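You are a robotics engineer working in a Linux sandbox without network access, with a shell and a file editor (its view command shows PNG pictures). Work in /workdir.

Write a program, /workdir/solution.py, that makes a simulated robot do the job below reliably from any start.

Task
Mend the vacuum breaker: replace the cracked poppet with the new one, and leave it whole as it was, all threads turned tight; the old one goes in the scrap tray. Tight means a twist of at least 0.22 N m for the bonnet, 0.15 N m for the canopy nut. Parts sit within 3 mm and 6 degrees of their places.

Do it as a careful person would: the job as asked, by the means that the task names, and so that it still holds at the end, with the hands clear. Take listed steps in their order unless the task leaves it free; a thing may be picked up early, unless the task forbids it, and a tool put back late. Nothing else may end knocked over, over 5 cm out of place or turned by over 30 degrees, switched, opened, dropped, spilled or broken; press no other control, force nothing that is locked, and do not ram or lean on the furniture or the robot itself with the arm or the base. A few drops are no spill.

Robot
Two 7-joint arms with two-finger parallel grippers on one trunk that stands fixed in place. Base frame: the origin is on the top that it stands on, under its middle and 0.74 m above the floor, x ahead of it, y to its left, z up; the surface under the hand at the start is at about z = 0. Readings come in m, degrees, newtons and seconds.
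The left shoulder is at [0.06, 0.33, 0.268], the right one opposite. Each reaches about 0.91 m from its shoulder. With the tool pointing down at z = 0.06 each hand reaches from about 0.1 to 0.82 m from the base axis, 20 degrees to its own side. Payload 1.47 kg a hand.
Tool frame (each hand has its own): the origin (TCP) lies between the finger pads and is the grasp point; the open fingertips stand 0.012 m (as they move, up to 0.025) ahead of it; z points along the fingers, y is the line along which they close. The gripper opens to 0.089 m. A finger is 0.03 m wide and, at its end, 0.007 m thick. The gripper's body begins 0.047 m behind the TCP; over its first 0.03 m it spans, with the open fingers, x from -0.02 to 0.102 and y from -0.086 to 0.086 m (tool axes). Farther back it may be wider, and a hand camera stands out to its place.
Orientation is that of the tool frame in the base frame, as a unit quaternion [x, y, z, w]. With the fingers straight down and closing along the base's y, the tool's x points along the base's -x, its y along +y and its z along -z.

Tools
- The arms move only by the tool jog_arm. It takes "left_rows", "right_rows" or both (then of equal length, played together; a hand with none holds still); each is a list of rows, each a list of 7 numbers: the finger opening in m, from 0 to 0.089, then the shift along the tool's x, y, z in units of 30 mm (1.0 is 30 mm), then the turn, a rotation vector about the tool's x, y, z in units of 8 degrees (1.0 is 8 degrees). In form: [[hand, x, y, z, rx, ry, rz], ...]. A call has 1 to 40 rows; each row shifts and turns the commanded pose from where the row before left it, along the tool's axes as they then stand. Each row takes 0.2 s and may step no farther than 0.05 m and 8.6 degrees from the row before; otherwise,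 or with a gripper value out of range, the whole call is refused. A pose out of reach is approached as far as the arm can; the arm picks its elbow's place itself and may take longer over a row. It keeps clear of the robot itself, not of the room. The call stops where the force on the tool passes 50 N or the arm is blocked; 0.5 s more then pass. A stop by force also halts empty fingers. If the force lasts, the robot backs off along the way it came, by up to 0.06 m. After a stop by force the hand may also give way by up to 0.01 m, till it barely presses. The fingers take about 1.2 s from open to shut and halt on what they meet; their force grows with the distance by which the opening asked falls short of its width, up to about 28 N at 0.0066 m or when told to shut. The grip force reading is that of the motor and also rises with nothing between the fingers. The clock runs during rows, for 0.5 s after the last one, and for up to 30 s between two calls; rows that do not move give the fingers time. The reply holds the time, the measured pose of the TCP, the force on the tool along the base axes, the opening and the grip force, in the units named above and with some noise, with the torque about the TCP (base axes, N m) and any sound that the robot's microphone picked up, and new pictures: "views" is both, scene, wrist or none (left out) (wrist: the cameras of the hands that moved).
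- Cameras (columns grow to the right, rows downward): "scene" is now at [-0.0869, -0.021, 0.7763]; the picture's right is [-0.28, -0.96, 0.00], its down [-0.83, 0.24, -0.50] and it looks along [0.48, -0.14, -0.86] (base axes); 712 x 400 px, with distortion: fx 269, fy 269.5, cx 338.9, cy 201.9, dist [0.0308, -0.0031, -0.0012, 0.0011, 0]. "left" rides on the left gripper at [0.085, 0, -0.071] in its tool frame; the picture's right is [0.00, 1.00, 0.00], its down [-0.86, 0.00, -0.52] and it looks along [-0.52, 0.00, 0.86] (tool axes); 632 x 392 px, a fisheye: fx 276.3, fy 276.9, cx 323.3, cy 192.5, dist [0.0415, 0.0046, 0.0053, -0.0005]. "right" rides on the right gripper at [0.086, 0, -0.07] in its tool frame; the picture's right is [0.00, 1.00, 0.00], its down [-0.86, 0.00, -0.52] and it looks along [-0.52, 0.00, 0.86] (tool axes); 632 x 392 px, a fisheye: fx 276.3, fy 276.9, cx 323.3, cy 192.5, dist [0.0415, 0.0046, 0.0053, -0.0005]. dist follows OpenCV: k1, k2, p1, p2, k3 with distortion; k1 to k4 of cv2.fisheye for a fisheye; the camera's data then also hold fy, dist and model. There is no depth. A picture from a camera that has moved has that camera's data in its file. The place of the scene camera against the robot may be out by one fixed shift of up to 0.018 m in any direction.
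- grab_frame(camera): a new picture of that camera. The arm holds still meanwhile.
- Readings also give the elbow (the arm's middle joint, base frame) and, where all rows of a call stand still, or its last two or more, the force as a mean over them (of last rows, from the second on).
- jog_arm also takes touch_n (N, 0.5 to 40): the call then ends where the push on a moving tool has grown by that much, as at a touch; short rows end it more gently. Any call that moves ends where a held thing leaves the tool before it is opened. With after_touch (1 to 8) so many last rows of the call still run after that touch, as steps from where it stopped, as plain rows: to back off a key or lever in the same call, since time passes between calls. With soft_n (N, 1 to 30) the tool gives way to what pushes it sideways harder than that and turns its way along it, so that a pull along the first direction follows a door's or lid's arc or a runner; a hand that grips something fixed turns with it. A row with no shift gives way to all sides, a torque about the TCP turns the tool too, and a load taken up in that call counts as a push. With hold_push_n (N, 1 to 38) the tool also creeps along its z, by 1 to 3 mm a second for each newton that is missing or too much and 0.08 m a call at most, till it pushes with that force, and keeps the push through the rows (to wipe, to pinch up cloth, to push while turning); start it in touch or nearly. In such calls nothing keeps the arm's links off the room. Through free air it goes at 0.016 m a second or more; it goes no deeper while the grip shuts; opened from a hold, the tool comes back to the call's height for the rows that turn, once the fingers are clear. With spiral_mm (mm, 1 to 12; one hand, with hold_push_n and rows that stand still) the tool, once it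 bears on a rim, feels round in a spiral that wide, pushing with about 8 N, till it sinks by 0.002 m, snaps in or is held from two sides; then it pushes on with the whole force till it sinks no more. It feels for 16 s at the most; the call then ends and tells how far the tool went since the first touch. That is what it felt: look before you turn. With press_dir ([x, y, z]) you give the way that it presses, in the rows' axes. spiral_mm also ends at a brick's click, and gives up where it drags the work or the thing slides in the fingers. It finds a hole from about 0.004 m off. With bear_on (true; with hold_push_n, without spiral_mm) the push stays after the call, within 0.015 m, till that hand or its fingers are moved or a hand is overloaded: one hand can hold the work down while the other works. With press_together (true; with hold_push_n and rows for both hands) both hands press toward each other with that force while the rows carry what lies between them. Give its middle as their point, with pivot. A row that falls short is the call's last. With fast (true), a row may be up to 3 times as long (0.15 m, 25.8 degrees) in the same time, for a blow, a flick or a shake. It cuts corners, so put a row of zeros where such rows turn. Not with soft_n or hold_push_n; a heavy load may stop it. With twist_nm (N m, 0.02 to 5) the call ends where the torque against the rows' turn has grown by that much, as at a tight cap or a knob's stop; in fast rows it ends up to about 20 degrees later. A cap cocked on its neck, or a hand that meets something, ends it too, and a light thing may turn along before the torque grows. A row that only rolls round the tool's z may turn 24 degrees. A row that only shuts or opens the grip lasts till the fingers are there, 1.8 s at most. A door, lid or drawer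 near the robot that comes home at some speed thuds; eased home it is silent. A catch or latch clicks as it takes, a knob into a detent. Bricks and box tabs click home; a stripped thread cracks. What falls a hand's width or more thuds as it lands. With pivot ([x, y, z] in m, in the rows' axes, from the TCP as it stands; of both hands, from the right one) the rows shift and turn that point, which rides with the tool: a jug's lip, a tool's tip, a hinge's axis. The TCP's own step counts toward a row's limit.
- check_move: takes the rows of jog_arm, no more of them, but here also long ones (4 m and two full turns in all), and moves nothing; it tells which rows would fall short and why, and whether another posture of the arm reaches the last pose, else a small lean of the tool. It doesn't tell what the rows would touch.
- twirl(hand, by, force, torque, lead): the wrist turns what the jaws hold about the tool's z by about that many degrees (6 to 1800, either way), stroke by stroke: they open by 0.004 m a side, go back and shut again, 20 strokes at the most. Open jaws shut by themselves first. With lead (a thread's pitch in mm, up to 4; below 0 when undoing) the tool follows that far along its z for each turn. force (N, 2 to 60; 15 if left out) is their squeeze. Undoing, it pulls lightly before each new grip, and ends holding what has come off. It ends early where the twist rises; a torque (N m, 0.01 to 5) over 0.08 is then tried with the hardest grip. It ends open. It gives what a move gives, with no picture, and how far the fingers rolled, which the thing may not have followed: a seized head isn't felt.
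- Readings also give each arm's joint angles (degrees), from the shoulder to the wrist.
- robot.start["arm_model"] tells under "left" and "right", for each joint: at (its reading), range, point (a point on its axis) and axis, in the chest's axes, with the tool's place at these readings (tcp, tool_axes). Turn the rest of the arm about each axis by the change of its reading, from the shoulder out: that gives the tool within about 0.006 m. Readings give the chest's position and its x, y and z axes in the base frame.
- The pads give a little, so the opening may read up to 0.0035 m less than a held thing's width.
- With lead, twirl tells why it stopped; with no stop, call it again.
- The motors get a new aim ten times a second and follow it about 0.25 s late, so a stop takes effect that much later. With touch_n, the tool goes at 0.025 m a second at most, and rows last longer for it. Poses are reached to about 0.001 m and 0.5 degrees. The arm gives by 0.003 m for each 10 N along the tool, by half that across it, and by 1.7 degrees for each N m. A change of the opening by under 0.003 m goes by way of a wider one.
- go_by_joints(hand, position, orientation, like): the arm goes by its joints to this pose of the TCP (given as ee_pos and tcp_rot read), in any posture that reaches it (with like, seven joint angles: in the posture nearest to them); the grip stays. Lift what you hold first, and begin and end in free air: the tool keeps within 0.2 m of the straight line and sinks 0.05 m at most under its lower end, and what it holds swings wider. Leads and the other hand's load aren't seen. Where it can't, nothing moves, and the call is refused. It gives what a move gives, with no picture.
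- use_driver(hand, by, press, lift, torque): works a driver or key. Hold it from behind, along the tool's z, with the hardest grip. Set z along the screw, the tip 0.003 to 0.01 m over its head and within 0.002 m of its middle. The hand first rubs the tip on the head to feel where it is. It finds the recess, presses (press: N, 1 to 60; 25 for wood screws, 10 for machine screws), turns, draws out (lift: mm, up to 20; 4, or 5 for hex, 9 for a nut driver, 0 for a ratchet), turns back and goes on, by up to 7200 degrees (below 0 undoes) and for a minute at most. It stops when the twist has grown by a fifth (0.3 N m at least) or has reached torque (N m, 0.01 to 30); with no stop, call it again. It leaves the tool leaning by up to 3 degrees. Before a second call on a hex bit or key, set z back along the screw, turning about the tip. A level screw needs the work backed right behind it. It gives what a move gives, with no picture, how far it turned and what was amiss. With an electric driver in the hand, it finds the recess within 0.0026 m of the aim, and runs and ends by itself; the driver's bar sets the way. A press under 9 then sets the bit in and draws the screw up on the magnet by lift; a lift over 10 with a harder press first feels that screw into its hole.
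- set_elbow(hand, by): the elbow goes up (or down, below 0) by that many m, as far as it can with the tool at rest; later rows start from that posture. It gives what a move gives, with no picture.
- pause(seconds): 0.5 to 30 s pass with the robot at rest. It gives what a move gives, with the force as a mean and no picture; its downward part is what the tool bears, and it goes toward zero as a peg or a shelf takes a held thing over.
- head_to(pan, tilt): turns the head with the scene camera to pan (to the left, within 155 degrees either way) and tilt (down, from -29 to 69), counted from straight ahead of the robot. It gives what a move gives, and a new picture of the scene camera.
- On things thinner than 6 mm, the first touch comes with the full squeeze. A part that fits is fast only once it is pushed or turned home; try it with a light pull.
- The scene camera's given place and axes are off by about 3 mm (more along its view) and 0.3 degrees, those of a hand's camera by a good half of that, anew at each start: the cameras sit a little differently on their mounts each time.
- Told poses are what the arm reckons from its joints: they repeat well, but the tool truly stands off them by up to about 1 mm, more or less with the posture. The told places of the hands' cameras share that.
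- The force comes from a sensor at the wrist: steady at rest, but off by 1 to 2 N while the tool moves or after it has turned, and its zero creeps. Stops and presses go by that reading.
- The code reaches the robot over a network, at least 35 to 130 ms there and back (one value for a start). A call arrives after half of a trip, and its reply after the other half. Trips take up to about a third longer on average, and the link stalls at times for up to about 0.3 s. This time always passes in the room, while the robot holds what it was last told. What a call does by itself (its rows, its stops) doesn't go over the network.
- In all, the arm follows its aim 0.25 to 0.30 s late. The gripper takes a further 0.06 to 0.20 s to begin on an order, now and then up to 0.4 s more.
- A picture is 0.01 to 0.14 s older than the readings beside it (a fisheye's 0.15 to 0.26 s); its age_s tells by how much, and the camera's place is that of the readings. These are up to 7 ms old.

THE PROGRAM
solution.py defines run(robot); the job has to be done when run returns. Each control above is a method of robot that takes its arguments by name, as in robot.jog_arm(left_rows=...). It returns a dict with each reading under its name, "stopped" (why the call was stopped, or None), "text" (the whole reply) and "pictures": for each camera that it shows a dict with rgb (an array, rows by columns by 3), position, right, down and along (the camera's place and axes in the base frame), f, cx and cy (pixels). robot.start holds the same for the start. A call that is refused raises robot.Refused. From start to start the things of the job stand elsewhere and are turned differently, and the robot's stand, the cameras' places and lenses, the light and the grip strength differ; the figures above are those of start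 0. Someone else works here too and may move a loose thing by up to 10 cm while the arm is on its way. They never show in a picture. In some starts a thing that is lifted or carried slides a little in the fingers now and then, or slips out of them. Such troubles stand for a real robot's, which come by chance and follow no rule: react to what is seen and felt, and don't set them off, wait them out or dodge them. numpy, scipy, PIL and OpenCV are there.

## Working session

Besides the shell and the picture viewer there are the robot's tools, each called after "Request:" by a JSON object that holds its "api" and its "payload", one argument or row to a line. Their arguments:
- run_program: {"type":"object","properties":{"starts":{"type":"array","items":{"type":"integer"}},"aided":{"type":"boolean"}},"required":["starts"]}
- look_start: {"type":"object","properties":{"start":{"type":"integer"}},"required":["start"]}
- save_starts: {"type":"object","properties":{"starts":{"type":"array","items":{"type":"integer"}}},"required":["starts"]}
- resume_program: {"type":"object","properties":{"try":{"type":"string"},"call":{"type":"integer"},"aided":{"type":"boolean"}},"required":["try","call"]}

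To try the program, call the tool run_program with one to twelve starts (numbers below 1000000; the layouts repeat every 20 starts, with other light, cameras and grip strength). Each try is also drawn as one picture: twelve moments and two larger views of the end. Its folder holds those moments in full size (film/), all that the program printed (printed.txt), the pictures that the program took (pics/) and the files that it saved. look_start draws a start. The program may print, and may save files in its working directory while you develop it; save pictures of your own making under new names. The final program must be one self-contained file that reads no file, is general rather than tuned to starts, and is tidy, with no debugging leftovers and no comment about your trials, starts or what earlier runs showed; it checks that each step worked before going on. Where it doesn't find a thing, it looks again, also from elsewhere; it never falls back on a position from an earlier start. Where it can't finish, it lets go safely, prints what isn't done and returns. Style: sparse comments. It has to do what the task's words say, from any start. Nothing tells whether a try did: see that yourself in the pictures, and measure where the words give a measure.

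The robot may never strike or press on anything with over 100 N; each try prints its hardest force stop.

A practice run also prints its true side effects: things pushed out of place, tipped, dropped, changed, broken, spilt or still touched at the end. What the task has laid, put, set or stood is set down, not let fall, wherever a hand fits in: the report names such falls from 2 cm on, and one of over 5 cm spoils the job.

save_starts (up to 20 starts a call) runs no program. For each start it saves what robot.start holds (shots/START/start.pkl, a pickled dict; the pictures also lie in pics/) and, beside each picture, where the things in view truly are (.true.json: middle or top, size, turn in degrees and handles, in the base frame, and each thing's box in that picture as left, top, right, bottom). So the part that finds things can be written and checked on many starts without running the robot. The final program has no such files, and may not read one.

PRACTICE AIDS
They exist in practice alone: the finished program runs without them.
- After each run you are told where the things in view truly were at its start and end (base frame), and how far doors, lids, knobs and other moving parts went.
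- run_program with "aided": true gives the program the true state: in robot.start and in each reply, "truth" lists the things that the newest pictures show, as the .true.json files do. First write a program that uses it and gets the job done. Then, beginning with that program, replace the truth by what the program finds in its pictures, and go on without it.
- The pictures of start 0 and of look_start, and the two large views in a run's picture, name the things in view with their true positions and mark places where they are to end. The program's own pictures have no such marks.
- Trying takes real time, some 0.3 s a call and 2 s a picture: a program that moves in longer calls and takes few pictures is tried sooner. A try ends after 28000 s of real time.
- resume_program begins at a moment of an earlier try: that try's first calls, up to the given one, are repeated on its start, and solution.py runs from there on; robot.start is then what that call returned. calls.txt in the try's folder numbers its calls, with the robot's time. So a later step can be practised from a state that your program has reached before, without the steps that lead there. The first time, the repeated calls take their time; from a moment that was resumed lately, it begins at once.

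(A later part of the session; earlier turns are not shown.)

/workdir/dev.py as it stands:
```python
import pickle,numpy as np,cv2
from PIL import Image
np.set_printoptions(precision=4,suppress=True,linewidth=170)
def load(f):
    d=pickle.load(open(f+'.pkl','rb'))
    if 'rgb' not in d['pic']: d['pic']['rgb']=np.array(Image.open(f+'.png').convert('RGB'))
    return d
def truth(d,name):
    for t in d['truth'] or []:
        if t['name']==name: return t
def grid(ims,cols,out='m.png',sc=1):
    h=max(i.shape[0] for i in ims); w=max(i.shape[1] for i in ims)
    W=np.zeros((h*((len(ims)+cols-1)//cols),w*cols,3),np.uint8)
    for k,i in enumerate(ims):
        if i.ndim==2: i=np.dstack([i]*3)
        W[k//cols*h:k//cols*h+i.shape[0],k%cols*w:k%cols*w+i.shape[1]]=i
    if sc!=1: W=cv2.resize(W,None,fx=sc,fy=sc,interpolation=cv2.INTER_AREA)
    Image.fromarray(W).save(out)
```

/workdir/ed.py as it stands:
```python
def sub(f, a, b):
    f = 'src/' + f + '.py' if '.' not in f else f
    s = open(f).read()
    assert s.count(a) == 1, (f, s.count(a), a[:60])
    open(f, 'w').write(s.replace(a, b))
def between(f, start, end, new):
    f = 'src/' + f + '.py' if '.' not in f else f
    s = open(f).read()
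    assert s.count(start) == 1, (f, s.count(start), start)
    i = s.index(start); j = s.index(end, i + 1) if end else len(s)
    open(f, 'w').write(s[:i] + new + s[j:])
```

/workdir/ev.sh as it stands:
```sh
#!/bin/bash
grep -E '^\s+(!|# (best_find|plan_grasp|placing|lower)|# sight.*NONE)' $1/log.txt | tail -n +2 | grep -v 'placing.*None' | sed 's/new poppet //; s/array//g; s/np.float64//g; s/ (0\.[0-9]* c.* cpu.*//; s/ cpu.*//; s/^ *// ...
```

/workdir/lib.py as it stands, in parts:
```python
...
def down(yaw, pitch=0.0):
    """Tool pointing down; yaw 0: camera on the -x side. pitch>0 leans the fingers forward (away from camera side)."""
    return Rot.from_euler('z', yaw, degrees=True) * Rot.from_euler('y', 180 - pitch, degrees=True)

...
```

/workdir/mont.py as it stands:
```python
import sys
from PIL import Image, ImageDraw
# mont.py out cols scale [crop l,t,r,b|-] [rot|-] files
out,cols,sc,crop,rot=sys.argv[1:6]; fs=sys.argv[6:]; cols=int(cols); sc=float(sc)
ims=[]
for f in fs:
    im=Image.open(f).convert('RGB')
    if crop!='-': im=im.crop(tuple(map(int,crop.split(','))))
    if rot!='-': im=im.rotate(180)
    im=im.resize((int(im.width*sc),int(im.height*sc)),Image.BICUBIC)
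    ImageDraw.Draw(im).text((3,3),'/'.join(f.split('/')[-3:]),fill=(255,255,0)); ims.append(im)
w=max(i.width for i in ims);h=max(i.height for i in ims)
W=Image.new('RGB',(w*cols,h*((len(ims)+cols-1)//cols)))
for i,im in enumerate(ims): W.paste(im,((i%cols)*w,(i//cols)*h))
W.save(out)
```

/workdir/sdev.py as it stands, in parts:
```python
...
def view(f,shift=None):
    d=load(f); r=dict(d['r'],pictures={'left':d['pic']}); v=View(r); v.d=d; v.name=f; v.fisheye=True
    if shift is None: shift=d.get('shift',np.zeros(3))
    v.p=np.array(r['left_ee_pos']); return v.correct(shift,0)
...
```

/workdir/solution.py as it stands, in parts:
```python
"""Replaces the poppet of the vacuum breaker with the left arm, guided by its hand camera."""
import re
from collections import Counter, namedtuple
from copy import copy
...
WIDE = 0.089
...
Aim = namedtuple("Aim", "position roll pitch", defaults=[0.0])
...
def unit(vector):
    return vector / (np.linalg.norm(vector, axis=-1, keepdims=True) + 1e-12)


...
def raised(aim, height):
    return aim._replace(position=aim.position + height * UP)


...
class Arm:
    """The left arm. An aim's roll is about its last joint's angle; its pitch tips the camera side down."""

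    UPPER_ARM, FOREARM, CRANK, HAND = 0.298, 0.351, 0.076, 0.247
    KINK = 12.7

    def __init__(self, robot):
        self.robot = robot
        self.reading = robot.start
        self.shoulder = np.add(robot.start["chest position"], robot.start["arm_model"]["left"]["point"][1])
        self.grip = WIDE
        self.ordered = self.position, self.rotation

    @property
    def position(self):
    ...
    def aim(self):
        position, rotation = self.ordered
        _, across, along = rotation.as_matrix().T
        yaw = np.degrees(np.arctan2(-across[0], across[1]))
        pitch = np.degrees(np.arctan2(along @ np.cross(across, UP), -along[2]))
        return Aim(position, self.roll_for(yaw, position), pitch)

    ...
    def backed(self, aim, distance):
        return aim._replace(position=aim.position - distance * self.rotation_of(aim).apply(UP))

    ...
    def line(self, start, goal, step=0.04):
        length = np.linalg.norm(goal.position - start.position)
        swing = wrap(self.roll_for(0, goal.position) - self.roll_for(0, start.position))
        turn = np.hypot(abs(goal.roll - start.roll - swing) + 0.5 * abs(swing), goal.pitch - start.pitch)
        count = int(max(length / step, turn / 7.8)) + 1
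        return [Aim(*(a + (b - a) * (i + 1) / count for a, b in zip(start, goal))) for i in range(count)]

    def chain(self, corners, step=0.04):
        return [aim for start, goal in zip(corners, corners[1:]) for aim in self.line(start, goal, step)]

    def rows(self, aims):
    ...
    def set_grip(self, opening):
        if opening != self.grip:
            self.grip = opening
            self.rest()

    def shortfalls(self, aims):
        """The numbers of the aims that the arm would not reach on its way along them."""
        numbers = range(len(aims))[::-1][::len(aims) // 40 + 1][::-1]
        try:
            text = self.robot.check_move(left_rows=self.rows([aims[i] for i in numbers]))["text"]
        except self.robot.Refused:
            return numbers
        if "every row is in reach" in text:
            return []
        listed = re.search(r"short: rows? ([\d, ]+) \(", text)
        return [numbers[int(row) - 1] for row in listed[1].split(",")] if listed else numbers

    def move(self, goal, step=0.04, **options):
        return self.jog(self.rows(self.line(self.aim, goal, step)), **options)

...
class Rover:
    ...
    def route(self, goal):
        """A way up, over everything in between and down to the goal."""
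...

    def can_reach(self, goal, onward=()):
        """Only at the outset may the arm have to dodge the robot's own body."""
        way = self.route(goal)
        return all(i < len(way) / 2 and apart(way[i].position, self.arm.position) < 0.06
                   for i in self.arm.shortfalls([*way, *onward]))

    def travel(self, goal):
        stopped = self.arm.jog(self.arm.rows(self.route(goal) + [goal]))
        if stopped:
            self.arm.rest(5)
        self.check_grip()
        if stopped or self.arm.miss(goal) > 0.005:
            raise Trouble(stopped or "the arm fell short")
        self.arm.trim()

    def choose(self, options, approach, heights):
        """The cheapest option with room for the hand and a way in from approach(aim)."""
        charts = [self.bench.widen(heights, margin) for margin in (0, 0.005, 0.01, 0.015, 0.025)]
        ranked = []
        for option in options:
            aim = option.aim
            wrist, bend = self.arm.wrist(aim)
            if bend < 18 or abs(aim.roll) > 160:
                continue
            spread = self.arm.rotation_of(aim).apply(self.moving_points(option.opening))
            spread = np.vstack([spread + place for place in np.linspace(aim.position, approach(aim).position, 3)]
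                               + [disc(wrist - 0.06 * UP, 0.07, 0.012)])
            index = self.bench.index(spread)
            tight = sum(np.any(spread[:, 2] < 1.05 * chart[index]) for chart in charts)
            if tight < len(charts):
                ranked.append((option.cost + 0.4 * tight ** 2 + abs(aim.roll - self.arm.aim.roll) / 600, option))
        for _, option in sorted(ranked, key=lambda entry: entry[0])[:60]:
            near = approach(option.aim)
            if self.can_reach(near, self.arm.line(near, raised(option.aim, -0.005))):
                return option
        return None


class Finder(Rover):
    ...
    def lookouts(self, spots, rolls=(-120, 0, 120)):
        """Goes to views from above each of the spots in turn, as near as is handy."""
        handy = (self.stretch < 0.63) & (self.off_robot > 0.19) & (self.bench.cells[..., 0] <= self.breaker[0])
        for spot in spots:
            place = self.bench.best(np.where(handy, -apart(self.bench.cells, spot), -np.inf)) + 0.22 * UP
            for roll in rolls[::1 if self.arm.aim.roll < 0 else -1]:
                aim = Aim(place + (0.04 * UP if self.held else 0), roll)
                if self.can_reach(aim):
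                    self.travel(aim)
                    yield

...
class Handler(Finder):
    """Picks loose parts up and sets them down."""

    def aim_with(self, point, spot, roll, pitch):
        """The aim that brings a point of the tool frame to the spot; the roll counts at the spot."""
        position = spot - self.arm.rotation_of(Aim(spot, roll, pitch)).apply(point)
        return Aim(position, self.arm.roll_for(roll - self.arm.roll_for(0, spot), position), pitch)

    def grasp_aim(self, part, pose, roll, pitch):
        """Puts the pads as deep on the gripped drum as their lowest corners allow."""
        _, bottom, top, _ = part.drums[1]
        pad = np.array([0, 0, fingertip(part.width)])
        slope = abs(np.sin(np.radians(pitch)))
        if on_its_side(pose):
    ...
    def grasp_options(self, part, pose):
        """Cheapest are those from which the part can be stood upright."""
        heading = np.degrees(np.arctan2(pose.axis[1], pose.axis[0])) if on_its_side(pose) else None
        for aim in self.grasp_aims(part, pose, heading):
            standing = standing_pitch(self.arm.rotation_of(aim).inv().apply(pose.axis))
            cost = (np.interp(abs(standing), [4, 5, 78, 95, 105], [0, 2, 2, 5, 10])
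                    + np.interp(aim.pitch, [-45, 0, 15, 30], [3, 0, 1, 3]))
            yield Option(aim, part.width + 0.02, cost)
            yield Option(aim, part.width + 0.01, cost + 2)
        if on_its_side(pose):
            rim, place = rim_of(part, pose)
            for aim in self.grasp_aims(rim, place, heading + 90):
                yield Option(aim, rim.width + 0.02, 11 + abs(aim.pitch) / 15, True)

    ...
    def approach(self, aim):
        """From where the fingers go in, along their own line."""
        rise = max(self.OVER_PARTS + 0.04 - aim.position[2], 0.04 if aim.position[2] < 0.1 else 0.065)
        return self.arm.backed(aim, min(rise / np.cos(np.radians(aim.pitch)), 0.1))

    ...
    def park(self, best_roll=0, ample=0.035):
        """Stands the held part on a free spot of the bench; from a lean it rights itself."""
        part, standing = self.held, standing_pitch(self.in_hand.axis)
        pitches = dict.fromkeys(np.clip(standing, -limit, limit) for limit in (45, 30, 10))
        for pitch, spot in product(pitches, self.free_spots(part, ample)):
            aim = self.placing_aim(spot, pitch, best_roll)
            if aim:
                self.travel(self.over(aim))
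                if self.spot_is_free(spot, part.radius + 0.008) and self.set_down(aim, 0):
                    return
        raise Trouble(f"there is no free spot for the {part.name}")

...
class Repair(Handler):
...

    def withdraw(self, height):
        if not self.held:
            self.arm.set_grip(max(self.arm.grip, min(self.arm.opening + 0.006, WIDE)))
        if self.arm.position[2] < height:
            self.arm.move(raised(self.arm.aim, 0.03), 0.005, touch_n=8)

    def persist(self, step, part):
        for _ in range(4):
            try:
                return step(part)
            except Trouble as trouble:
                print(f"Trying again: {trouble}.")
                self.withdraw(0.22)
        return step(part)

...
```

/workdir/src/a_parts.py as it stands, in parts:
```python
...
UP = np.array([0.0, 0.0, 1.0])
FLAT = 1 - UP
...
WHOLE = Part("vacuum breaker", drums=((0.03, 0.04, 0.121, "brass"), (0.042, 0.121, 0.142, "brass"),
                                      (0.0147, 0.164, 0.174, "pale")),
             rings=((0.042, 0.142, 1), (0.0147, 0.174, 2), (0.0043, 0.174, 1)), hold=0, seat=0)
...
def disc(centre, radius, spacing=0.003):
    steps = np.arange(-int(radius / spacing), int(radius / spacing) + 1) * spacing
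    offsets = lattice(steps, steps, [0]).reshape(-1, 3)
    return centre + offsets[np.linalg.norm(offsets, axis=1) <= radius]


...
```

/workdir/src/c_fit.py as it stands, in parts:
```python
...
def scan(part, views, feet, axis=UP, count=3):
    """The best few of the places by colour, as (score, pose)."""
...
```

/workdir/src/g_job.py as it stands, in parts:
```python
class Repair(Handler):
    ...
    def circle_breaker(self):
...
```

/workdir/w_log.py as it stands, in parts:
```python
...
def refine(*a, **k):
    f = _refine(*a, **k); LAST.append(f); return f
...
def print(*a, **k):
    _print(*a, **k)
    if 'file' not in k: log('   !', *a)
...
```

```bash
cd /workdir && python3 - <<'E'
from ed import *
between('e_arm', '    def shortfalls(self, aims):', '    def move(', '''    def can_follow(self, aims):
        sparse = aims[::-1][::len(aims) // 40 + 1][::-1]
        try:
            return "every row is in reach" in self.robot.check_move(left_rows=self.rows(sparse))["text"]
        except self.robot.Refused:
            return False

''')
sub('a_parts', 'import re\n', '')
between('f_hand', '    def can_reach(self, goal, onward=()):', '    def travel(', '')
sub('f_hand', '''            near = approach(option.aim)
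            if self.can_reach(near, self.arm.line(near, raised(option.aim, -0.005))):
''', '''            near = approach(option.aim)
            in_and_out = self.arm.chain([near, raised(option.aim, -0.005), near, raised(near, 0.05)])
            if self.arm.can_follow(self.route(near) + in_and_out):
''')
sub('f_hand', 'self.can_reach(aim)', 'self.arm.can_follow(self.route(aim))')
sub('f_hand', '''            cost = (np.interp(abs(standing), [4, 5, 78, 95, 105], [0, 2, 2, 5, 10])
                    + np.interp(aim.pitch, [-45, 0, 15, 30], [3, 0, 1, 3]))
''', '''            left_over = abs(standing - np.clip(standing, *self.PITCH_RANGES[0]))
            cost = (2 * (abs(standing) > 4.5) + np.interp(left_over, [33, 50, 60], [0, 3, 8])
                    + np.interp(aim.pitch, [-45, 0, 15, 30], [3, 0, 1, 3]))
''')
sub('f_hand', '''    """Picks loose parts up and sets them down."""

''', '''    """Picks loose parts up and sets them down."""

    PITCH_RANGES = (-58, 47), (-45, 40), (-30, 30), (-10, 10)

''')
sub('f_hand', 'np.clip(standing, -limit, limit) for limit in (45, 30, 10))', 'np.clip(standing, *limits) for limits in self.PITCH_RANGES)')
between('g_job', '    def withdraw(self, height):', '    def persist(', '''    def withdraw(self):
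        if not self.held:
            self.arm.set_grip(max(self.arm.grip, min(self.arm.opening + 0.006, WIDE)))
        if self.arm.position[2] < 0.22:
            self.arm.move(self.arm.backed(self.arm.aim, 0.03), 0.005, touch_n=8)
        position, roll, pitch = self.arm.aim
        if not self.arm.can_follow([raised(self.arm.aim, 0.08)]):
            freer = position + 0.04 * unit(self.arm.EASY_SPOT - position)
            self.arm.move(Aim(freer, roll, pitch / 3), 0.005, touch_n=5)

''')
sub('g_job', '''                self.withdraw(0.22)
        return''', '''                self.withdraw()
        return''')
sub('g_job', 'self.withdraw(0.22)', 'self.withdraw()')
sub('e_arm', '''    KINK = 12.7
''', '''    KINK = 12.7
    EASY_SPOT = np.array([0.25, 0.0, 0.17])
''')
E
cat src/*.py w_log.py > solution.py; python3 -c "import ast;ast.parse(open('solution.py').read())"
```

```text
(no output)
```

Request:
{"api": "run_program", "payload": {
  "starts": [10,12,14,15,18,19,20,21,22,23,24,25],
  "aided": true
}}

```text
start 10: the program ran to its end; ended at 616 s after 309 calls; force stops 0; side effects: none; picture: runs/020_start10/film.png
truly, at the start (base frame, m): new poppet middle [0.28, -0.236, 0.029], turned -118.0 degrees; canopy middle [0.42, -0.173, 0.14], turned -90.0 degrees; canopy nut middle [0.42, -0.173, 0.167], turned -90.0 degrees; scrap top [0.28, -0.123, 0.004], turned -90.0 degrees; faucet handle middle [0.425, -0.008, 0.017], turned -90.0 degrees; blue cartridge middle [0.345, -0.008, 0.025], turned -90.0 degrees; handle flange middle [0.265, -0.008, 0.019], turned -90.0 degrees; bonnet nut middle [0.345, 0.067, 0.011], turned -90.0 degrees; red button middle [0.425, 0.067, 0.008], turned -90.0 degrees; scrap tray middle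 [0.28, -0.123, 0.014], turned -90.0 degrees; spout cap middle [0.5, 0.062, 0.01], turned -90.0 degrees; leaflet middle [0.59, -0.231, 0.133], turned -89.0 degrees; seat seal middle [0.265, 0.067, 0.005], turned -90.0 degrees; swivel spout middle [0.285, 0.24, 0.053], turned 0.0 degrees
truly, at the end (base frame, m): canopy middle [0.42, -0.173, 0.14], turned 15.0 degrees; bonnet middle [0.42, -0.173, 0.139], turned 150.0 degrees; canopy nut middle [0.42, -0.173, 0.167], turned -139.0 degrees; cracked poppet middle [0.279, -0.125, 0.033], turned -100.0 degrees; scrap top [0.28, -0.123, 0.004], turned -90.0 degrees; scrap tray middle [0.28, -0.123, 0.014], turned -90.0 degrees; handle flange middle [0.265, -0.008, 0.019], turned -90.0 degrees; blue cartridge middle [0.345, -0.008, 0.025], turned -90.0 degrees; faucet handle middle [0.425, -0.008, 0.017], turned -90.0 degrees; bonnet nut middle [0.345, 0.067, 0.011], turned -90.0 degrees; seat seal middle [0.265, 0.067, 0.005], turned -90.0 degrees; red button middle [0.425, 0.067, 0.008], turned -90.0 degrees; leaflet middle [0.59, -0.231, 0.133], turned -89.0 degrees; spout cap middle [0.5, 0.062, 0.01], turned -90.0 degrees; swivel spout middle [0.285, 0.241, 0.053], turned 0.0 degrees
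The vacuum breaker is mended.

start 12: the program ran to its end; ended at 612 s after 306 calls; force stops 0; side effects: none; picture: runs/020_start12/film.png
truly, at the start (base frame, m): new poppet middle [0.2, -0.19, 0.029], turned 147.0 degrees; canopy middle [0.37, -0.073, 0.14], turned -90.0 degrees; bonnet middle [0.37, -0.073, 0.139], turned -90.0 degrees; canopy nut middle [0.37, -0.073, 0.167], turned -90.0 degrees; scrap top [0.23, -0.023, 0.004], turned -90.0 degrees; faucet handle middle [0.375, 0.092, 0.017], turned -90.0 degrees; blue cartridge middle [0.295, 0.092, 0.025], turned -90.0 degrees; red button middle [0.375, 0.167, 0.008], turned -90.0 degrees; spout cap middle [0.45, 0.162, 0.01], turned -90.0 degrees; leaflet middle [0.587, -0.242, 0.133], turned -93.0 degrees; bonnet nut middle [0.295, 0.167, 0.011], turned -90.0 degrees; handle flange middle [0.215, 0.092, 0.019], turned -90.0 degrees; scrap tray middle [0.23, -0.023, 0.014], turned -90.0 degrees; seat seal middle [0.215, 0.167, 0.005], turned -90.0 degrees; swivel spout middle [0.235, 0.34, 0.053], turned 0.0 degrees; leaflet middle [0.591, 0.367, 0.133], turned -90.0 degrees
truly, at the end (base frame, m): canopy middle [0.37, -0.073, 0.14], turned 14.0 degrees; bonnet middle [0.37, -0.073, 0.139], turned -77.0 degrees; canopy nut middle [0.37, -0.073, 0.167], turned -141.0 degrees; cracked poppet middle [0.23, -0.025, 0.033], turned -102.0 degrees; scrap top [0.23, -0.023, 0.004], turned -90.0 degrees; scrap tray middle [0.23, -0.023, 0.014], turned -90.0 degrees; handle flange middle [0.215, 0.092, 0.019], turned -90.0 degrees; blue cartridge middle [0.295, 0.092, 0.025], turned -90.0 degrees; faucet handle middle [0.375, 0.092, 0.017], turned -90.0 degrees; bonnet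 nut middle [0.295, 0.167, 0.011], turned -90.0 degrees; seat seal middle [0.215, 0.167, 0.005], turned -90.0 degrees; red button middle [0.375, 0.167, 0.008], turned -90.0 degrees; spout cap middle [0.45, 0.162, 0.01], turned -90.0 degrees; swivel spout middle [0.235, 0.34, 0.053], turned 0.0 degrees
The vacuum breaker is mended.

start 14: the program ran to its end; ended at 640 s after 326 calls; force stops 0; side effects: none; picture: runs/020_start14/film.png
truly, at the start (base frame, m): new poppet middle [0.321, -0.194, 0.029], turned 117.0 degrees; canopy middle [0.42, -0.073, 0.14], turned -90.0 degrees; canopy nut middle [0.42, -0.073, 0.167], turned -90.0 degrees; scrap top [0.28, -0.023, 0.004], turned -90.0 degrees; faucet handle middle [0.425, 0.092, 0.017], turned -90.0 degrees; blue cartridge middle [0.345, 0.092, 0.025], turned -90.0 degrees; handle flange middle [0.265, 0.092, 0.019], turned -90.0 degrees; bonnet nut middle [0.345, 0.167, 0.011], turned -90.0 degrees; red button middle [0.425, 0.167, 0.008], turned -90.0 degrees; scrap tray middle [0.28, -0.023, 0.014], turned -90.0 degrees; spout cap middle [0.5, 0.162, 0.01], turned -90.0 degrees; seat seal middle [0.265, 0.167, 0.005], turned -90.0 degrees; leaflet middle [0.616, -0.182, 0.133], turned -82.0 degrees; swivel spout middle [0.285, 0.34, 0.053], turned 0.0 degrees
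truly, at the end (base frame, m): canopy middle [0.42, -0.073, 0.14], turned -90.0 degrees; canopy nut middle [0.42, -0.073, 0.167], turned -140.0 degrees; cracked poppet middle [0.282, -0.026, 0.033], turned -100.0 degrees; scrap top [0.28, -0.023, 0.004], turned -90.0 degrees; scrap tray middle [0.28, -0.023, 0.014], turned -90.0 degrees; handle flange middle [0.265, 0.092, 0.019], turned -90.0 degrees; blue cartridge middle [0.345, 0.092, 0.025], turned -90.0 degrees; faucet handle middle [0.425, 0.092, 0.017], turned -90.0 degrees; bonnet nut middle [0.345, 0.167, 0.011], turned -90.0 degrees; seat seal middle [0.265, 0.167, 0.005], turned -90.0 degrees; red button middle [0.425, 0.167, 0.008], turned -90.0 degrees; spout cap middle [0.5, 0.162, 0.01], turned -90.0 degrees; leaflet middle [0.616, -0.182, 0.133], turned -82.0 degrees; swivel spout middle [0.285, 0.34, 0.053], turned 0.0 degrees
Trying again: the canopy is not in the fingers.
The vacuum breaker is mended.

start 15: the program ran to its end; ended at 599 s after 309 calls; force stops 0; side effects: none; picture: runs/020_start15/film.png
truly, at the start (base frame, m): new poppet middle [0.253, -0.17, 0.029], turned 135.0 degrees; canopy middle [0.37, -0.073, 0.14], turned -90.0 degrees; canopy nut middle [0.37, -0.073, 0.167], turned -90.0 degrees; scrap top [0.23, -0.023, 0.004], turned -90.0 degrees; leaflet middle [0.558, -0.231, 0.133], turned -89.0 degrees; faucet handle middle [0.375, 0.092, 0.017], turned -90.0 degrees; blue cartridge middle [0.295, 0.092, 0.025], turned -90.0 degrees; red button middle [0.375, 0.167, 0.008], turned -90.0 degrees; spout cap middle [0.45, 0.162, 0.01], turned -90.0 degrees; bonnet nut middle [0.295, 0.167, 0.011], turned -90.0 degrees
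truly, at the end (base frame, m): canopy middle [0.369, -0.073, 0.14], turned -67.0 degrees; canopy nut middle [0.37, -0.073, 0.167], turned 142.0 degrees; cracked poppet middle [0.229, -0.026, 0.033], turned -102.0 degrees; scrap top [0.23, -0.023, 0.004], turned -90.0 degrees; scrap tray middle [0.23, -0.023, 0.014], turned -90.0 degrees; handle flange middle [0.215, 0.092, 0.019], turned -90.0 degrees; blue cartridge middle [0.295, 0.092, 0.025], turned -90.0 degrees; faucet handle middle [0.375, 0.092, 0.017], turned -90.0 degrees; bonnet nut middle [0.295, 0.167, 0.011], turned -90.0 degrees; seat seal middle [0.215, 0.167, 0.005], turned -90.0 degrees; red button middle [0.375, 0.167, 0.008], turned -90.0 degrees; spout cap middle [0.45, 0.162, 0.01], turned -90.0 degrees; leaflet middle [0.558, -0.231, 0.133], turned -89.0 degrees; swivel spout middle [0.235, 0.34, 0.053], turned 0.0 degrees
The vacuum breaker is mended.

start 18: the program ran to its end; ended at 625 s after 320 calls; force stops 0; side effects: none; picture: runs/020_start18/film.png
truly, at the start (base frame, m): new poppet middle [0.418, -0.259, 0.029], turned -91.0 degrees; canopy middle [0.42, -0.073, 0.14], turned -90.0 degrees; bonnet middle [0.42, -0.073, 0.139], turned -90.0 degrees; canopy nut middle [0.42, -0.073, 0.167], turned -90.0 degrees; scrap top [0.28, -0.023, 0.004], turned -90.0 degrees; faucet handle middle [0.425, 0.092, 0.017], turned -90.0 degrees; blue cartridge middle [0.345, 0.092, 0.025], turned -90.0 degrees; handle flange middle [0.265, 0.092, 0.019], turned -90.0 degrees; scrap tray middle [0.28, -0.023, 0.014], turned -90.0 degrees; bonnet nut middle [0.345, 0.167, 0.011], turned -90.0 degrees; red button middle [0.425, 0.167, 0.008], turned -90.0 degrees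; spout cap middle [0.5, 0.162, 0.01], turned -90.0 degrees; seat seal middle [0.265, 0.167, 0.005], turned -90.0 degrees; leaflet middle [0.612, -0.176, 0.133], turned -96.0 degrees; swivel spout middle [0.285, 0.34, 0.053], turned 0.0 degrees
truly, at the end (base frame, m): canopy middle [0.421, -0.074, 0.14], turned -91.0 degrees; bonnet middle [0.42, -0.073, 0.139], turned -140.0 degrees; canopy nut middle [0.42, -0.073, 0.167], turned 132.0 degrees; cracked poppet middle [0.28, -0.025, 0.033], turned -100.0 degrees; scrap top [0.28, -0.023, 0.004], turned -90.0 degrees; scrap tray middle [0.28, -0.023, 0.014], turned -90.0 degrees; handle flange middle [0.265, 0.092, 0.019], turned -90.0 degrees; blue cartridge middle [0.345, 0.092, 0.025], turned -90.0 degrees; faucet handle middle [0.425, 0.092, 0.017], turned -90.0 degrees; bonnet nut middle [0.345, 0.167, 0.011], turned -90.0 degrees; seat seal middle [0.265, 0.167, 0.005], turned -90.0 degrees; red button middle [0.425, 0.167, 0.008], turned -90.0 degrees; spout cap middle [0.5, 0.162, 0.01], turned -90.0 degrees; leaflet middle [0.612, -0.176, 0.133], turned -96.0 degrees; swivel spout middle [0.285, 0.34, 0.053], turned 0.0 degrees
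Trying again: the canopy nut is not in the fingers.
The vacuum breaker is mended.

start 19: the program ran to its end; ended at 613 s after 310 calls; force stops 0; side effects: none; picture: runs/020_start19/film.png
truly, at the start (base frame, m): new poppet middle [0.215, -0.247, 0.029], turned -132.0 degrees; canopy middle [0.37, -0.073, 0.14], turned -90.0 degrees; bonnet middle [0.37, -0.073, 0.139], turned -90.0 degrees; canopy nut middle [0.37, -0.073, 0.167], turned -90.0 degrees; scrap top [0.251, -0.097, 0.004], turned -36.0 degrees; faucet handle middle [0.375, 0.092, 0.017], turned -90.0 degrees; blue cartridge middle [0.295, 0.092, 0.025], turned -90.0 degrees; red button middle [0.375, 0.167, 0.008], turned -90.0 degrees; spout cap middle [0.45, 0.162, 0.01], turned -90.0 degrees; bonnet nut middle [0.295, 0.167, 0.011], turned -90.0 degrees; handle flange middle [0.215, 0.092, 0.019], turned -90.0 degrees; leaflet middle [0.569, -0.245, 0.133], turned -95.0 degrees; scrap tray middle [0.251, -0.097, 0.014], turned -36.0 degrees; seat seal middle [0.215, 0.167, 0.005], turned -90.0 degrees; swivel spout middle [0.235, 0.34, 0.053], turned 0.0 degrees; leaflet middle [0.591, 0.367, 0.133], turned -90.0 degrees
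truly, at the end (base frame, m): canopy middle [0.37, -0.074, 0.14], turned 15.0 degrees; bonnet middle [0.37, -0.073, 0.139], turned -61.0 degrees; canopy nut middle [0.37, -0.073, 0.167], turned -141.0 degrees; cracked poppet middle [0.25, -0.095, 0.033], turned -89.0 degrees; scrap top [0.251, -0.097, 0.004], turned -36.0 degrees; scrap tray middle [0.251, -0.097, 0.014], turned -36.0 degrees; handle flange middle [0.215, 0.092, 0.019], turned -90.0 degrees; blue cartridge middle [0.295, 0.092, 0.025], turned -90.0 degrees; faucet handle middle [0.375, 0.092, 0.017], turned -90.0 degrees; bonnet nut middle [0.295, 0.167, 0.011], turned -90.0 degrees; seat seal middle [0.215, 0.167, 0.005], turned -90.0 degrees; leaflet middle [0.569, -0.245, 0.133], turned -95.0 degrees; red button middle [0.375, 0.167, 0.008], turned -90.0 degrees; spout cap middle [0.45, 0.162, 0.01], turned -90.0 degrees
The vacuum breaker is mended.

start 20: the program ran to its end; ended at 617 s after 310 calls; force stops 0; side effects: none; picture: runs/020_start20/film.png
truly, at the start (base frame, m): new poppet middle [0.144, -0.197, 0.029], turned 83.0 degrees; canopy middle [0.42, -0.173, 0.14], turned -90.0 degrees; bonnet middle [0.42, -0.173, 0.139], turned -90.0 degrees; canopy nut middle [0.42, -0.173, 0.167], turned -90.0 degrees; scrap top [0.307, -0.138, 0.004], turned 58.0 degrees; faucet handle middle [0.425, -0.008, 0.017], turned -90.0 degrees; blue cartridge middle [0.345, -0.008, 0.025], turned -90.0 degrees; handle flange middle [0.265, -0.008, 0.019], turned -90.0 degrees; bonnet nut middle [0.345, 0.067, 0.011], turned -90.0 degrees; scrap tray middle [0.307, -0.138, 0.014], turned 58.0 degrees; red button middle [0.425, 0.067, 0.008], turned -90.0 degrees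; spout cap middle [0.5, 0.062, 0.01], turned -90.0 degrees; seat seal middle [0.265, 0.067, 0.005], turned -90.0 degrees; leaflet middle [0.607, -0.33, 0.133], turned -84.0 degrees; swivel spout middle [0.285, 0.24, 0.053], turned 0.0 degrees
truly, at the end (base frame, m): canopy middle [0.42, -0.174, 0.14], turned 15.0 degrees; bonnet middle [0.42, -0.173, 0.139], turned 44.0 degrees; canopy nut middle [0.42, -0.173, 0.167], turned -113.0 degrees; cracked poppet middle [0.309, -0.137, 0.033], turned -113.0 degrees; scrap top [0.307, -0.138, 0.004], turned 57.0 degrees; scrap tray middle [0.307, -0.138, 0.014], turned 57.0 degrees; handle flange middle [0.265, -0.008, 0.019], turned -90.0 degrees; blue cartridge middle [0.345, -0.008, 0.025], turned -90.0 degrees; faucet handle middle [0.425, -0.008, 0.017], turned -90.0 degrees; bonnet nut middle [0.345, 0.067, 0.011], turned -90.0 degrees; seat seal middle [0.265, 0.067, 0.005], turned -90.0 degrees; red button middle [0.425, 0.067, 0.008], turned -90.0 degrees; spout cap middle [0.5, 0.062, 0.01], turned -90.0 degrees; leaflet middle [0.607, -0.33, 0.133], turned -84.0 degrees; swivel spout middle [0.285, 0.24, 0.053], turned 0.0 degrees
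The vacuum breaker is mended.

start 21: the program ran to its end; ended at 609 s after 306 calls; force stops 0; side effects: none; picture: runs/020_start21/film.png
truly, at the start (base frame, m): new poppet middle [0.23, -0.234, 0.029], turned -163.0 degrees; canopy middle [0.42, -0.073, 0.14], turned -90.0 degrees; canopy nut middle [0.42, -0.073, 0.167], turned -90.0 degrees; scrap top [0.25, -0.053, 0.004], turned -175.0 degrees; faucet handle middle [0.425, 0.092, 0.017], turned -90.0 degrees; blue cartridge middle [0.345, 0.092, 0.025], turned -90.0 degrees; handle flange middle [0.265, 0.092, 0.019], turned -90.0 degrees; bonnet nut middle [0.345, 0.167, 0.011], turned -90.0 degrees; red button middle [0.425, 0.167, 0.008], turned -90.0 degrees; spout cap middle [0.5, 0.162, 0.01], turned -90.0 degrees; scrap tray middle [0.25, -0.053, 0.014], turned -175.0 degrees; seat seal middle [0.265, 0.167, 0.005], turned -90.0 degrees; leaflet middle [0.619, -0.184, 0.133], turned -84.0 degrees; swivel spout middle [0.285, 0.34, 0.053], turned 0.0 degrees
truly, at the end (base frame, m): canopy middle [0.42, -0.073, 0.14], turned 14.0 degrees; bonnet middle [0.42, -0.073, 0.139], turned -46.0 degrees; canopy nut middle [0.42, -0.073, 0.167], turned -121.0 degrees; cracked poppet middle [0.249, -0.054, 0.033], turned -102.0 degrees; scrap top [0.25, -0.053, 0.004], turned -175.0 degrees; scrap tray middle [0.25, -0.053, 0.014], turned -175.0 degrees; handle flange middle [0.265, 0.092, 0.019], turned -90.0 degrees; blue cartridge middle [0.345, 0.092, 0.025], turned -90.0 degrees; faucet handle middle [0.425, 0.092, 0.017], turned -90.0 degrees; seat seal middle [0.265, 0.167, 0.005], turned -90.0 degrees; bonnet nut middle [0.345, 0.167, 0.011], turned -90.0 degrees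; red button middle [0.425, 0.167, 0.008], turned -90.0 degrees; spout cap middle [0.5, 0.162, 0.01], turned -90.0 degrees; leaflet middle [0.619, -0.184, 0.133], turned -84.0 degrees
The vacuum breaker is mended.

start 22: the program ran to its end; ended at 631 s after 303 calls; force stops 0; side effects: none; picture: runs/020_start22/film.png
truly, at the start (base frame, m): new poppet middle [0.206, -0.2, 0.029], turned 27.0 degrees; canopy middle [0.37, -0.073, 0.14], turned -90.0 degrees; bonnet middle [0.37, -0.073, 0.139], turned -90.0 degrees; canopy nut middle [0.37, -0.073, 0.167], turned -90.0 degrees; scrap top [0.23, -0.023, 0.004], turned -90.0 degrees; faucet handle middle [0.375, 0.092, 0.017], turned -90.0 degrees; blue cartridge middle [0.295, 0.092, 0.025], turned -90.0 degrees; red button middle [0.375, 0.167, 0.008], turned -90.0 degrees; spout cap middle [0.45, 0.162, 0.01], turned -90.0 degrees; bonnet nut middle [0.295, 0.167, 0.011], turned -90.0 degrees; leaflet middle [0.572, -0.248, 0.133], turned -86.0 degrees; handle flange middle [0.215, 0.092, 0.019], turned -90.0 degrees; scrap tray middle [0.23, -0.023, 0.014], turned -90.0 degrees; seat seal middle [0.215, 0.167, 0.005], turned -90.0 degrees; swivel spout middle [0.235, 0.34, 0.053], turned 0.0 degrees; leaflet middle [0.591, 0.367, 0.133], turned -90.0 degrees
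truly, at the end (base frame, m): canopy middle [0.37, -0.073, 0.14], turned 17.0 degrees; canopy nut middle [0.37, -0.073, 0.167], turned -160.0 degrees; cracked poppet middle [0.23, -0.025, 0.033], turned -102.0 degrees; scrap top [0.23, -0.023, 0.004], turned -90.0 degrees; scrap tray middle [0.23, -0.023, 0.014], turned -90.0 degrees; handle flange middle [0.215, 0.092, 0.019], turned -90.0 degrees; blue cartridge middle [0.295, 0.092, 0.025], turned -90.0 degrees; faucet handle middle [0.375, 0.092, 0.017], turned -90.0 degrees; bonnet nut middle [0.295, 0.167, 0.011], turned -90.0 degrees; seat seal middle [0.215, 0.167, 0.005], turned -90.0 degrees; red button middle [0.375, 0.167, 0.008], turned -90.0 degrees; spout cap middle [0.45, 0.162, 0.01], turned -90.0 degrees; swivel spout middle [0.235, 0.34, 0.053], turned 0.0 degrees; leaflet middle [0.572, -0.248, 0.133], turned -86.0 degrees
The vacuum breaker is mended.

start 23: the program ran to its end; ended at 656 s after 328 calls; force stops 0; side effects: none; picture: runs/020_start23/film.png
truly, at the start (base frame, m): new poppet middle [0.203, -0.125, 0.029], turned -178.0 degrees; canopy middle [0.37, -0.073, 0.14], turned -90.0 degrees; bonnet middle [0.37, -0.073, 0.139], turned -90.0 degrees; canopy nut middle [0.37, -0.073, 0.167], turned -90.0 degrees; scrap top [0.255, -0.014, 0.004], turned 70.0 degrees; faucet handle middle [0.375, 0.092, 0.017], turned -90.0 degrees; blue cartridge middle [0.295, 0.092, 0.025], turned -90.0 degrees; red button middle [0.375, 0.167, 0.008], turned -90.0 degrees; spout cap middle [0.45, 0.162, 0.01], turned -90.0 degrees; bonnet nut middle [0.295, 0.167, 0.011], turned -90.0 degrees; leaflet middle [0.571, -0.173, 0.133], turned -98.0 degrees; handle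 flange middle [0.215, 0.092, 0.019], turned -90.0 degrees; scrap tray middle [0.255, -0.014, 0.014], turned 70.0 degrees; seat seal middle [0.215, 0.167, 0.005], turned -90.0 degrees; swivel spout middle [0.235, 0.34, 0.053], turned 0.0 degrees; leaflet middle [0.591, 0.367, 0.133], turned -90.0 degrees
truly, at the end (base frame, m): canopy middle [0.371, -0.073, 0.14], turned 15.0 degrees; bonnet middle [0.37, -0.073, 0.139], turned 75.0 degrees; canopy nut middle [0.37, -0.073, 0.167], turned -141.0 degrees; cracked poppet middle [0.255, -0.016, 0.033], turned -98.0 degrees; scrap top [0.255, -0.014, 0.004], turned 70.0 degrees; scrap tray middle [0.255, -0.014, 0.014], turned 70.0 degrees; handle flange middle [0.215, 0.092, 0.019], turned -90.0 degrees; blue cartridge middle [0.295, 0.092, 0.025], turned -90.0 degrees; faucet handle middle [0.375, 0.092, 0.017], turned -90.0 degrees; bonnet nut middle [0.295, 0.167, 0.011], turned -90.0 degrees; seat seal middle [0.215, 0.167, 0.005], turned -90.0 degrees; red button middle [0.375, 0.167, 0.008], turned -90.0 degrees; spout cap middle [0.45, 0.162, 0.01], turned -90.0 degrees; leaflet middle [0.571, -0.173, 0.133], turned -98.0 degrees; swivel spout middle [0.235, 0.34, 0.053], turned 0.0 degrees
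Trying again: the canopy nut is not in the fingers.
The vacuum breaker is mended.

start 24: the program ran to its end; ended at 28 s after 20 calls; force stops 0; side effects: none; picture: runs/020_start24/film.png
truly, at the start (base frame, m): new poppet middle [0.438, -0.078, 0.029], turned -21.0 degrees; canopy middle [0.37, -0.073, 0.14], turned -90.0 degrees; canopy nut middle [0.37, -0.073, 0.167], turned -90.0 degrees; scrap top [0.216, -0.042, 0.004], turned 151.0 degrees; faucet handle middle [0.375, 0.092, 0.017], turned -90.0 degrees; leaflet middle [0.591, -0.263, 0.133], turned -87.0 degrees; blue cartridge middle [0.295, 0.092, 0.025], turned -90.0 degrees; red button middle [0.375, 0.167, 0.008], turned -90.0 degrees; bonnet nut middle [0.295, 0.167, 0.011], turned -90.0 degrees; spout cap middle [0.45, 0.162, 0.01], turned -90.0 degrees; handle flange middle [0.215, 0.092, 0.019], turned -90.0 degrees; scrap tray middle [0.216, -0.042, 0.014], turned 151.0 degrees
truly, at the end (base frame, m): canopy middle [0.37, -0.073, 0.14], turned -90.0 degrees; bonnet middle [0.37, -0.073, 0.139], turned -90.0 degrees; canopy nut middle [0.37, -0.073, 0.167], turned -90.0 degrees; scrap top [0.216, -0.042, 0.004], turned 151.0 degrees; faucet handle middle [0.375, 0.092, 0.017], turned -90.0 degrees; scrap tray middle [0.216, -0.042, 0.014], turned 151.0 degrees; blue cartridge middle [0.295, 0.092, 0.025], turned -90.0 degrees; handle flange middle [0.215, 0.092, 0.019], turned -90.0 degrees; leaflet middle [0.591, -0.263, 0.133], turned -87.0 degrees; red button middle [0.375, 0.167, 0.008], turned -90.0 degrees; bonnet nut middle [0.295, 0.167, 0.011], turned -90.0 degrees; spout cap middle [0.45, 0.162, 0.01], turned -90.0 degrees; seat seal middle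 [0.215, 0.167, 0.005], turned -90.0 degrees
Stopped: the vacuum breaker does not look as expected. Not done: take off the canopy nut; take off the canopy; take off the bonnet; scrap the cracked poppet; fit the new poppet; fit the bonnet; fit the canopy; fit the canopy nut; check on the cracked poppet

start 25: the program ran to its end; ended at 605 s after 305 calls; force stops 0; side effects: none; picture: runs/020_start25/film.png
truly, at the start (base frame, m): new poppet middle [0.157, -0.196, 0.029], turned -112.0 degrees; canopy middle [0.32, -0.073, 0.14], turned -90.0 degrees; bonnet middle [0.32, -0.073, 0.139], turned -90.0 degrees; canopy nut middle [0.32, -0.073, 0.167], turned -90.0 degrees; scrap top [0.169, -0.069, 0.004], turned -179.0 degrees; leaflet middle [0.526, -0.227, 0.133], turned -91.0 degrees; faucet handle middle [0.325, 0.092, 0.017], turned -90.0 degrees; blue cartridge middle [0.245, 0.092, 0.025], turned -90.0 degrees; spout cap middle [0.4, 0.162, 0.01], turned -90.0 degrees; red button middle [0.325, 0.167, 0.008], turned -90.0 degrees; bonnet nut middle [0.245, 0.167, 0.011], turned -90.0 degrees; handle flange middle [0.165, 0.092, 0.019], turned -90.0 degrees
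truly, at the end (base frame, m): canopy middle [0.32, -0.073, 0.14], turned 0.0 degrees; bonnet middle [0.32, -0.073, 0.139], turned -102.0 degrees; canopy nut middle [0.32, -0.073, 0.167], turned -142.0 degrees; cracked poppet middle [0.17, -0.07, 0.033], turned -107.0 degrees; scrap top [0.169, -0.069, 0.004], turned -179.0 degrees; scrap tray middle [0.169, -0.069, 0.014], turned -179.0 degrees; handle flange middle [0.165, 0.092, 0.019], turned -90.0 degrees; blue cartridge middle [0.245, 0.092, 0.025], turned -90.0 degrees; faucet handle middle [0.325, 0.092, 0.017], turned -90.0 degrees; seat seal middle [0.165, 0.167, 0.005], turned -90.0 degrees; bonnet nut middle [0.245, 0.167, 0.011], turned -90.0 degrees; red button middle [0.325, 0.167, 0.008], turned -90.0 degrees; leaflet middle [0.526, -0.227, 0.133], turned -91.0 degrees; spout cap middle [0.4, 0.162, 0.01], turned -90.0 degrees
The vacuum breaker is mended.
```

```bash
cd /workdir; cut -c1-110 runs/020_start24/log.txt | head -8; ls runs/020_start24/v*.png; python3 mont.py m.png 3 0.6 - - $(ls runs/020_start24/v*.png | head -6); cat sdev.py
```

```text
1 2.5 - survey.clear_right_arm [0.3773, 0.1046, 0.4289] q7 -141.7 F [0.3, -0.3, 0.0] Tz 0.0 o 0.0888   
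2 3.3 - survey.find_breaker.look.rest [0.3772, 0.1046, 0.4289] q7 -141.7 F [0.16, -0.21, 0.04] Tz 0.0 o 0.0888
3 6.9 - survey.circle_breaker.travel [0.3653, -0.0715, 0.2597] q7 -135.0 F [0.48, -0.37, -0.33] Tz -0.02 o 0.0
4 7.7 - survey.circle_breaker.look.rest [0.3654, -0.0713, 0.2598] q7 -135.0 F [0.47, -0.15, -0.38] Tz -0.02 o 
5 9.2 - survey.circle_breaker.turn [0.3658, -0.0713, 0.2597] q7 -45.3 F [0.1, -0.4, -0.5] Tz 0.13 o 0.0888   
6 10.0 - survey.circle_breaker.look.rest [0.3656, -0.0712, 0.2597] q7 -45.5 F [-0.13, -0.29, -0.64] Tz 0.14 o 
7 11.6 - survey.circle_breaker.turn [0.3658, -0.0719, 0.2602] q7 44.8 F [-0.6, 0.0, -0.6] Tz 0.18 o 0.0888   
8 12.4 - survey.circle_breaker.look.rest [0.3658, -0.0718, 0.2602] q7 44.5 F [-0.59, -0.15, -0.68] Tz 0.19 o 0
runs/020_start24/v002_x_survey-find_breaker.png
runs/020_start24/v004_x_survey-circle_breaker.png
runs/020_start24/v006_x_survey-circle_breaker.png
runs/020_start24/v008_x_survey-circle_breaker.png
runs/020_start24/v010_x_survey-circle_breaker.png
runs/020_start24/v013_x_survey-circle_breaker.png
runs/020_start24/v015_x_survey-circle_breaker.png
runs/020_start24/v017_x_survey-circle_breaker.png
from dev import *
import glob,time
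for _f in sorted(glob.glob('/workdir/src/*.py')): exec(compile(open(_f).read(),_f,'exec'))
def view(f,shift=None):
    d=load(f); r=dict(d['r'],pictures={'left':d['pic']}); v=View(r); v.d=d; v.name=f; v.fisheye=True
    if shift is None: shift=d.get('shift',np.zeros(3))
    v.p=np.array(r['left_ee_pos']); return v.correct(shift,0)
PARTS={'nut':NUT,'can':CANOPY,'bon':BONNET,'old':OLD,'new':NEW}
def tpose(v,part):
    t=truth(v.d,part.name)
    if t is None or t['tilt']>8: return None
    return Pose(np.array(t['centre'])-part.height/2*UP,UP)
def crop(v,pt,half,size,im=None,gamma=0.7):
    uv=v.project(pt); r=int(half/np.linalg.norm(pt-v.origin)*v.focal[0]); k=size/(2*r)
    M=np.array([[k,0,size/2-k*uv[0]],[0,k,size/2-k*uv[1]]])
    if im is None: im=(255*(v.rgb/255)**gamma).astype(np.uint8)
    return cv2.warpAffine(im,M,(size,size),flags=cv2.INTER_CUBIC),(lambda p: v.project(p)@M[:,:2].T+M[:,2])
import os,re
CAL=pickle.load(open('/workdir/cal.pkl','rb')) if os.path.exists('/workdir/cal.pkl') else {}
def cview(f):
    f=f[:-4] if f.endswith('.png') else f; d=os.path.dirname(f)
    if d not in CAL:
        v=view(f); v.origin=v.origin+v.d.get('offset',0)*v.fisheye; return v
    a,sh=CAL[d]; v=view(f,sh)
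    if v.fisheye: v.origin=v.origin+(a.round(2)-[0,0.003,0]-a)
    return v
```

View /workdir/m.png

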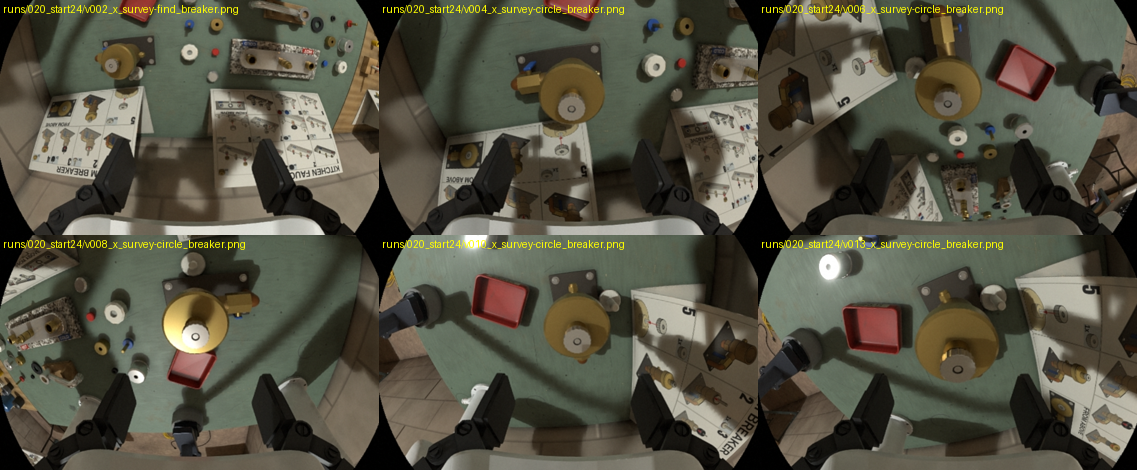

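```bash
cd /workdir && cat > t21.py <<'E'
from sdev import *
import sys
np.set_printoptions(precision=4,suppress=True)
for d in sorted(glob.glob('runs/020_*')+glob.glob('runs/014_*')):
    fs=sorted(glob.glob(d+'/v*circle_breaker.png')); vs=[view(f[:-4],np.zeros(3)) for f in fs]
    b=vs[0].d['breaker']; t=np.array(truth(vs[0].d,'canopy')['centre'])*FLAT
    sc=scan(WHOLE,vs,disc(b,0.02),UP,3)
    fi=[refine(WHOLE,vs,p) for _,p in sc]
    print(d[5:], 'first',((b-t)*1e3).round(0)[:2], [(round(float(s),2),((p.foot-t)*1e3).round(0)[:2].tolist()) for s,p in sc][:1], [(round(f.score,2),round(f.colour,2),round(f.edge,2),((f.pose.foot-t)*1e3).round(1)[:2].tolist()) for f in fi][:1])
E
python3 t21.py | sed 's/np.float64//g'
```

```text
014_start0 first [-2.  1.] [(0.79, [1.0, 1.0])] [((0.34), (0.8), (0.36), [0.2, 2.4])]
014_start1 first [ 3. -1.] [(0.82, [-0.0, -1.0])] [((0.36), (0.82), (0.37), [1.7, -0.5])]
014_start13 first [-4.  2.] [(0.76, [-1.0, 2.0])] [((0.27), (0.75), (0.3), [-1.0, 3.4])]
014_start16 first [-1.  0.] [(0.81, [-1.0, 0.0])] [((0.4), (0.81), (0.41), [0.6, 0.0])]
014_start17 first [-2.  3.] [(0.79, [-2.0, -0.0])] [((0.38), (0.8), (0.4), [-0.8, 1.0])]
014_start18 first [1. 1.] [(0.81, [-2.0, 1.0])] [((0.4), (0.81), (0.42), [-0.7, 0.4])]
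014_start3 first [-2.  1.] [(0.84, [-2.0, 1.0])] [((0.57), (0.84), (0.58), [-0.7, 0.8])]
014_start4 first [2. 1.] [(0.84, [2.0, 1.0])] [((0.49), (0.84), (0.49), [1.4, 0.8])]
014_start5 first [-1.  2.] [(0.84, [-1.0, 2.0])] [((0.56), (0.84), (0.57), [-0.4, 1.2])]
014_start6 first [-3.  4.] [(0.81, [-3.0, 1.0])] [((0.39), (0.82), (0.41), [-1.7, 1.0])]
014_start8 first [-0.  0.] [(0.8, [-3.0, 0.0])] [((0.36), (0.81), (0.38), [-1.4, -0.4])]
014_start9 first [2. 0.] [(0.84, [2.0, 0.0])] [((0.56), (0.84), (0.57), [1.8, 0.6])]
020_start10 first [-2.  4.] [(0.77, [-2.0, 1.0])] [((0.35), (0.78), (0.38), [-0.3, 1.3])]
020_start12 first [-2. -2.] [(0.78, [-2.0, -2.0])] [((0.31), (0.78), (0.33), [-2.4, -2.8])]
020_start14 first [-5.  0.] [(0.79, [-2.0, 0.0])] [((0.26), (0.78), (0.28), [-0.8, -1.1])]
020_start15 first [-1.  1.] [(0.83, [-1.0, 1.0])] [((0.59), (0.83), (0.59), [-0.8, 1.4])]
020_start18 first [1. 1.] [(0.81, [-2.0, 1.0])] [((0.4), (0.81), (0.41), [-0.6, 0.1])]
020_start19 first [-2.  2.] [(0.82, [1.0, 2.0])] [((0.39), (0.82), (0.4), [0.3, 1.8])]
020_start20 first [-2.  1.] [(0.79, [1.0, 1.0])] [((0.29), (0.78), (0.32), [-0.9, 1.6])]
020_start21 first [-1. -4.] [(0.81, [-1.0, -1.0])] [((0.39), (0.8), (0.41), [-0.2, -1.7])]
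020_start22 first [-1. -2.] [(0.8, [2.0, -2.0])] [((0.34), (0.79), (0.36), [0.1, -0.8])]
020_start23 first [-1.  3.] [(0.8, [-1.0, 3.0])] [((0.38), (0.81), (0.39), [-0.6, 1.6])]
020_start24 first [-4.  2.] [(0.74, [2.0, -1.0])] [((0.14), (0.7), (0.17), [4.1, -4.4])]
020_start25 first [-0.  2.] [(0.85, [-0.0, 2.0])] [((0.62), (0.85), (0.62), [-0.1, 1.7])]
```

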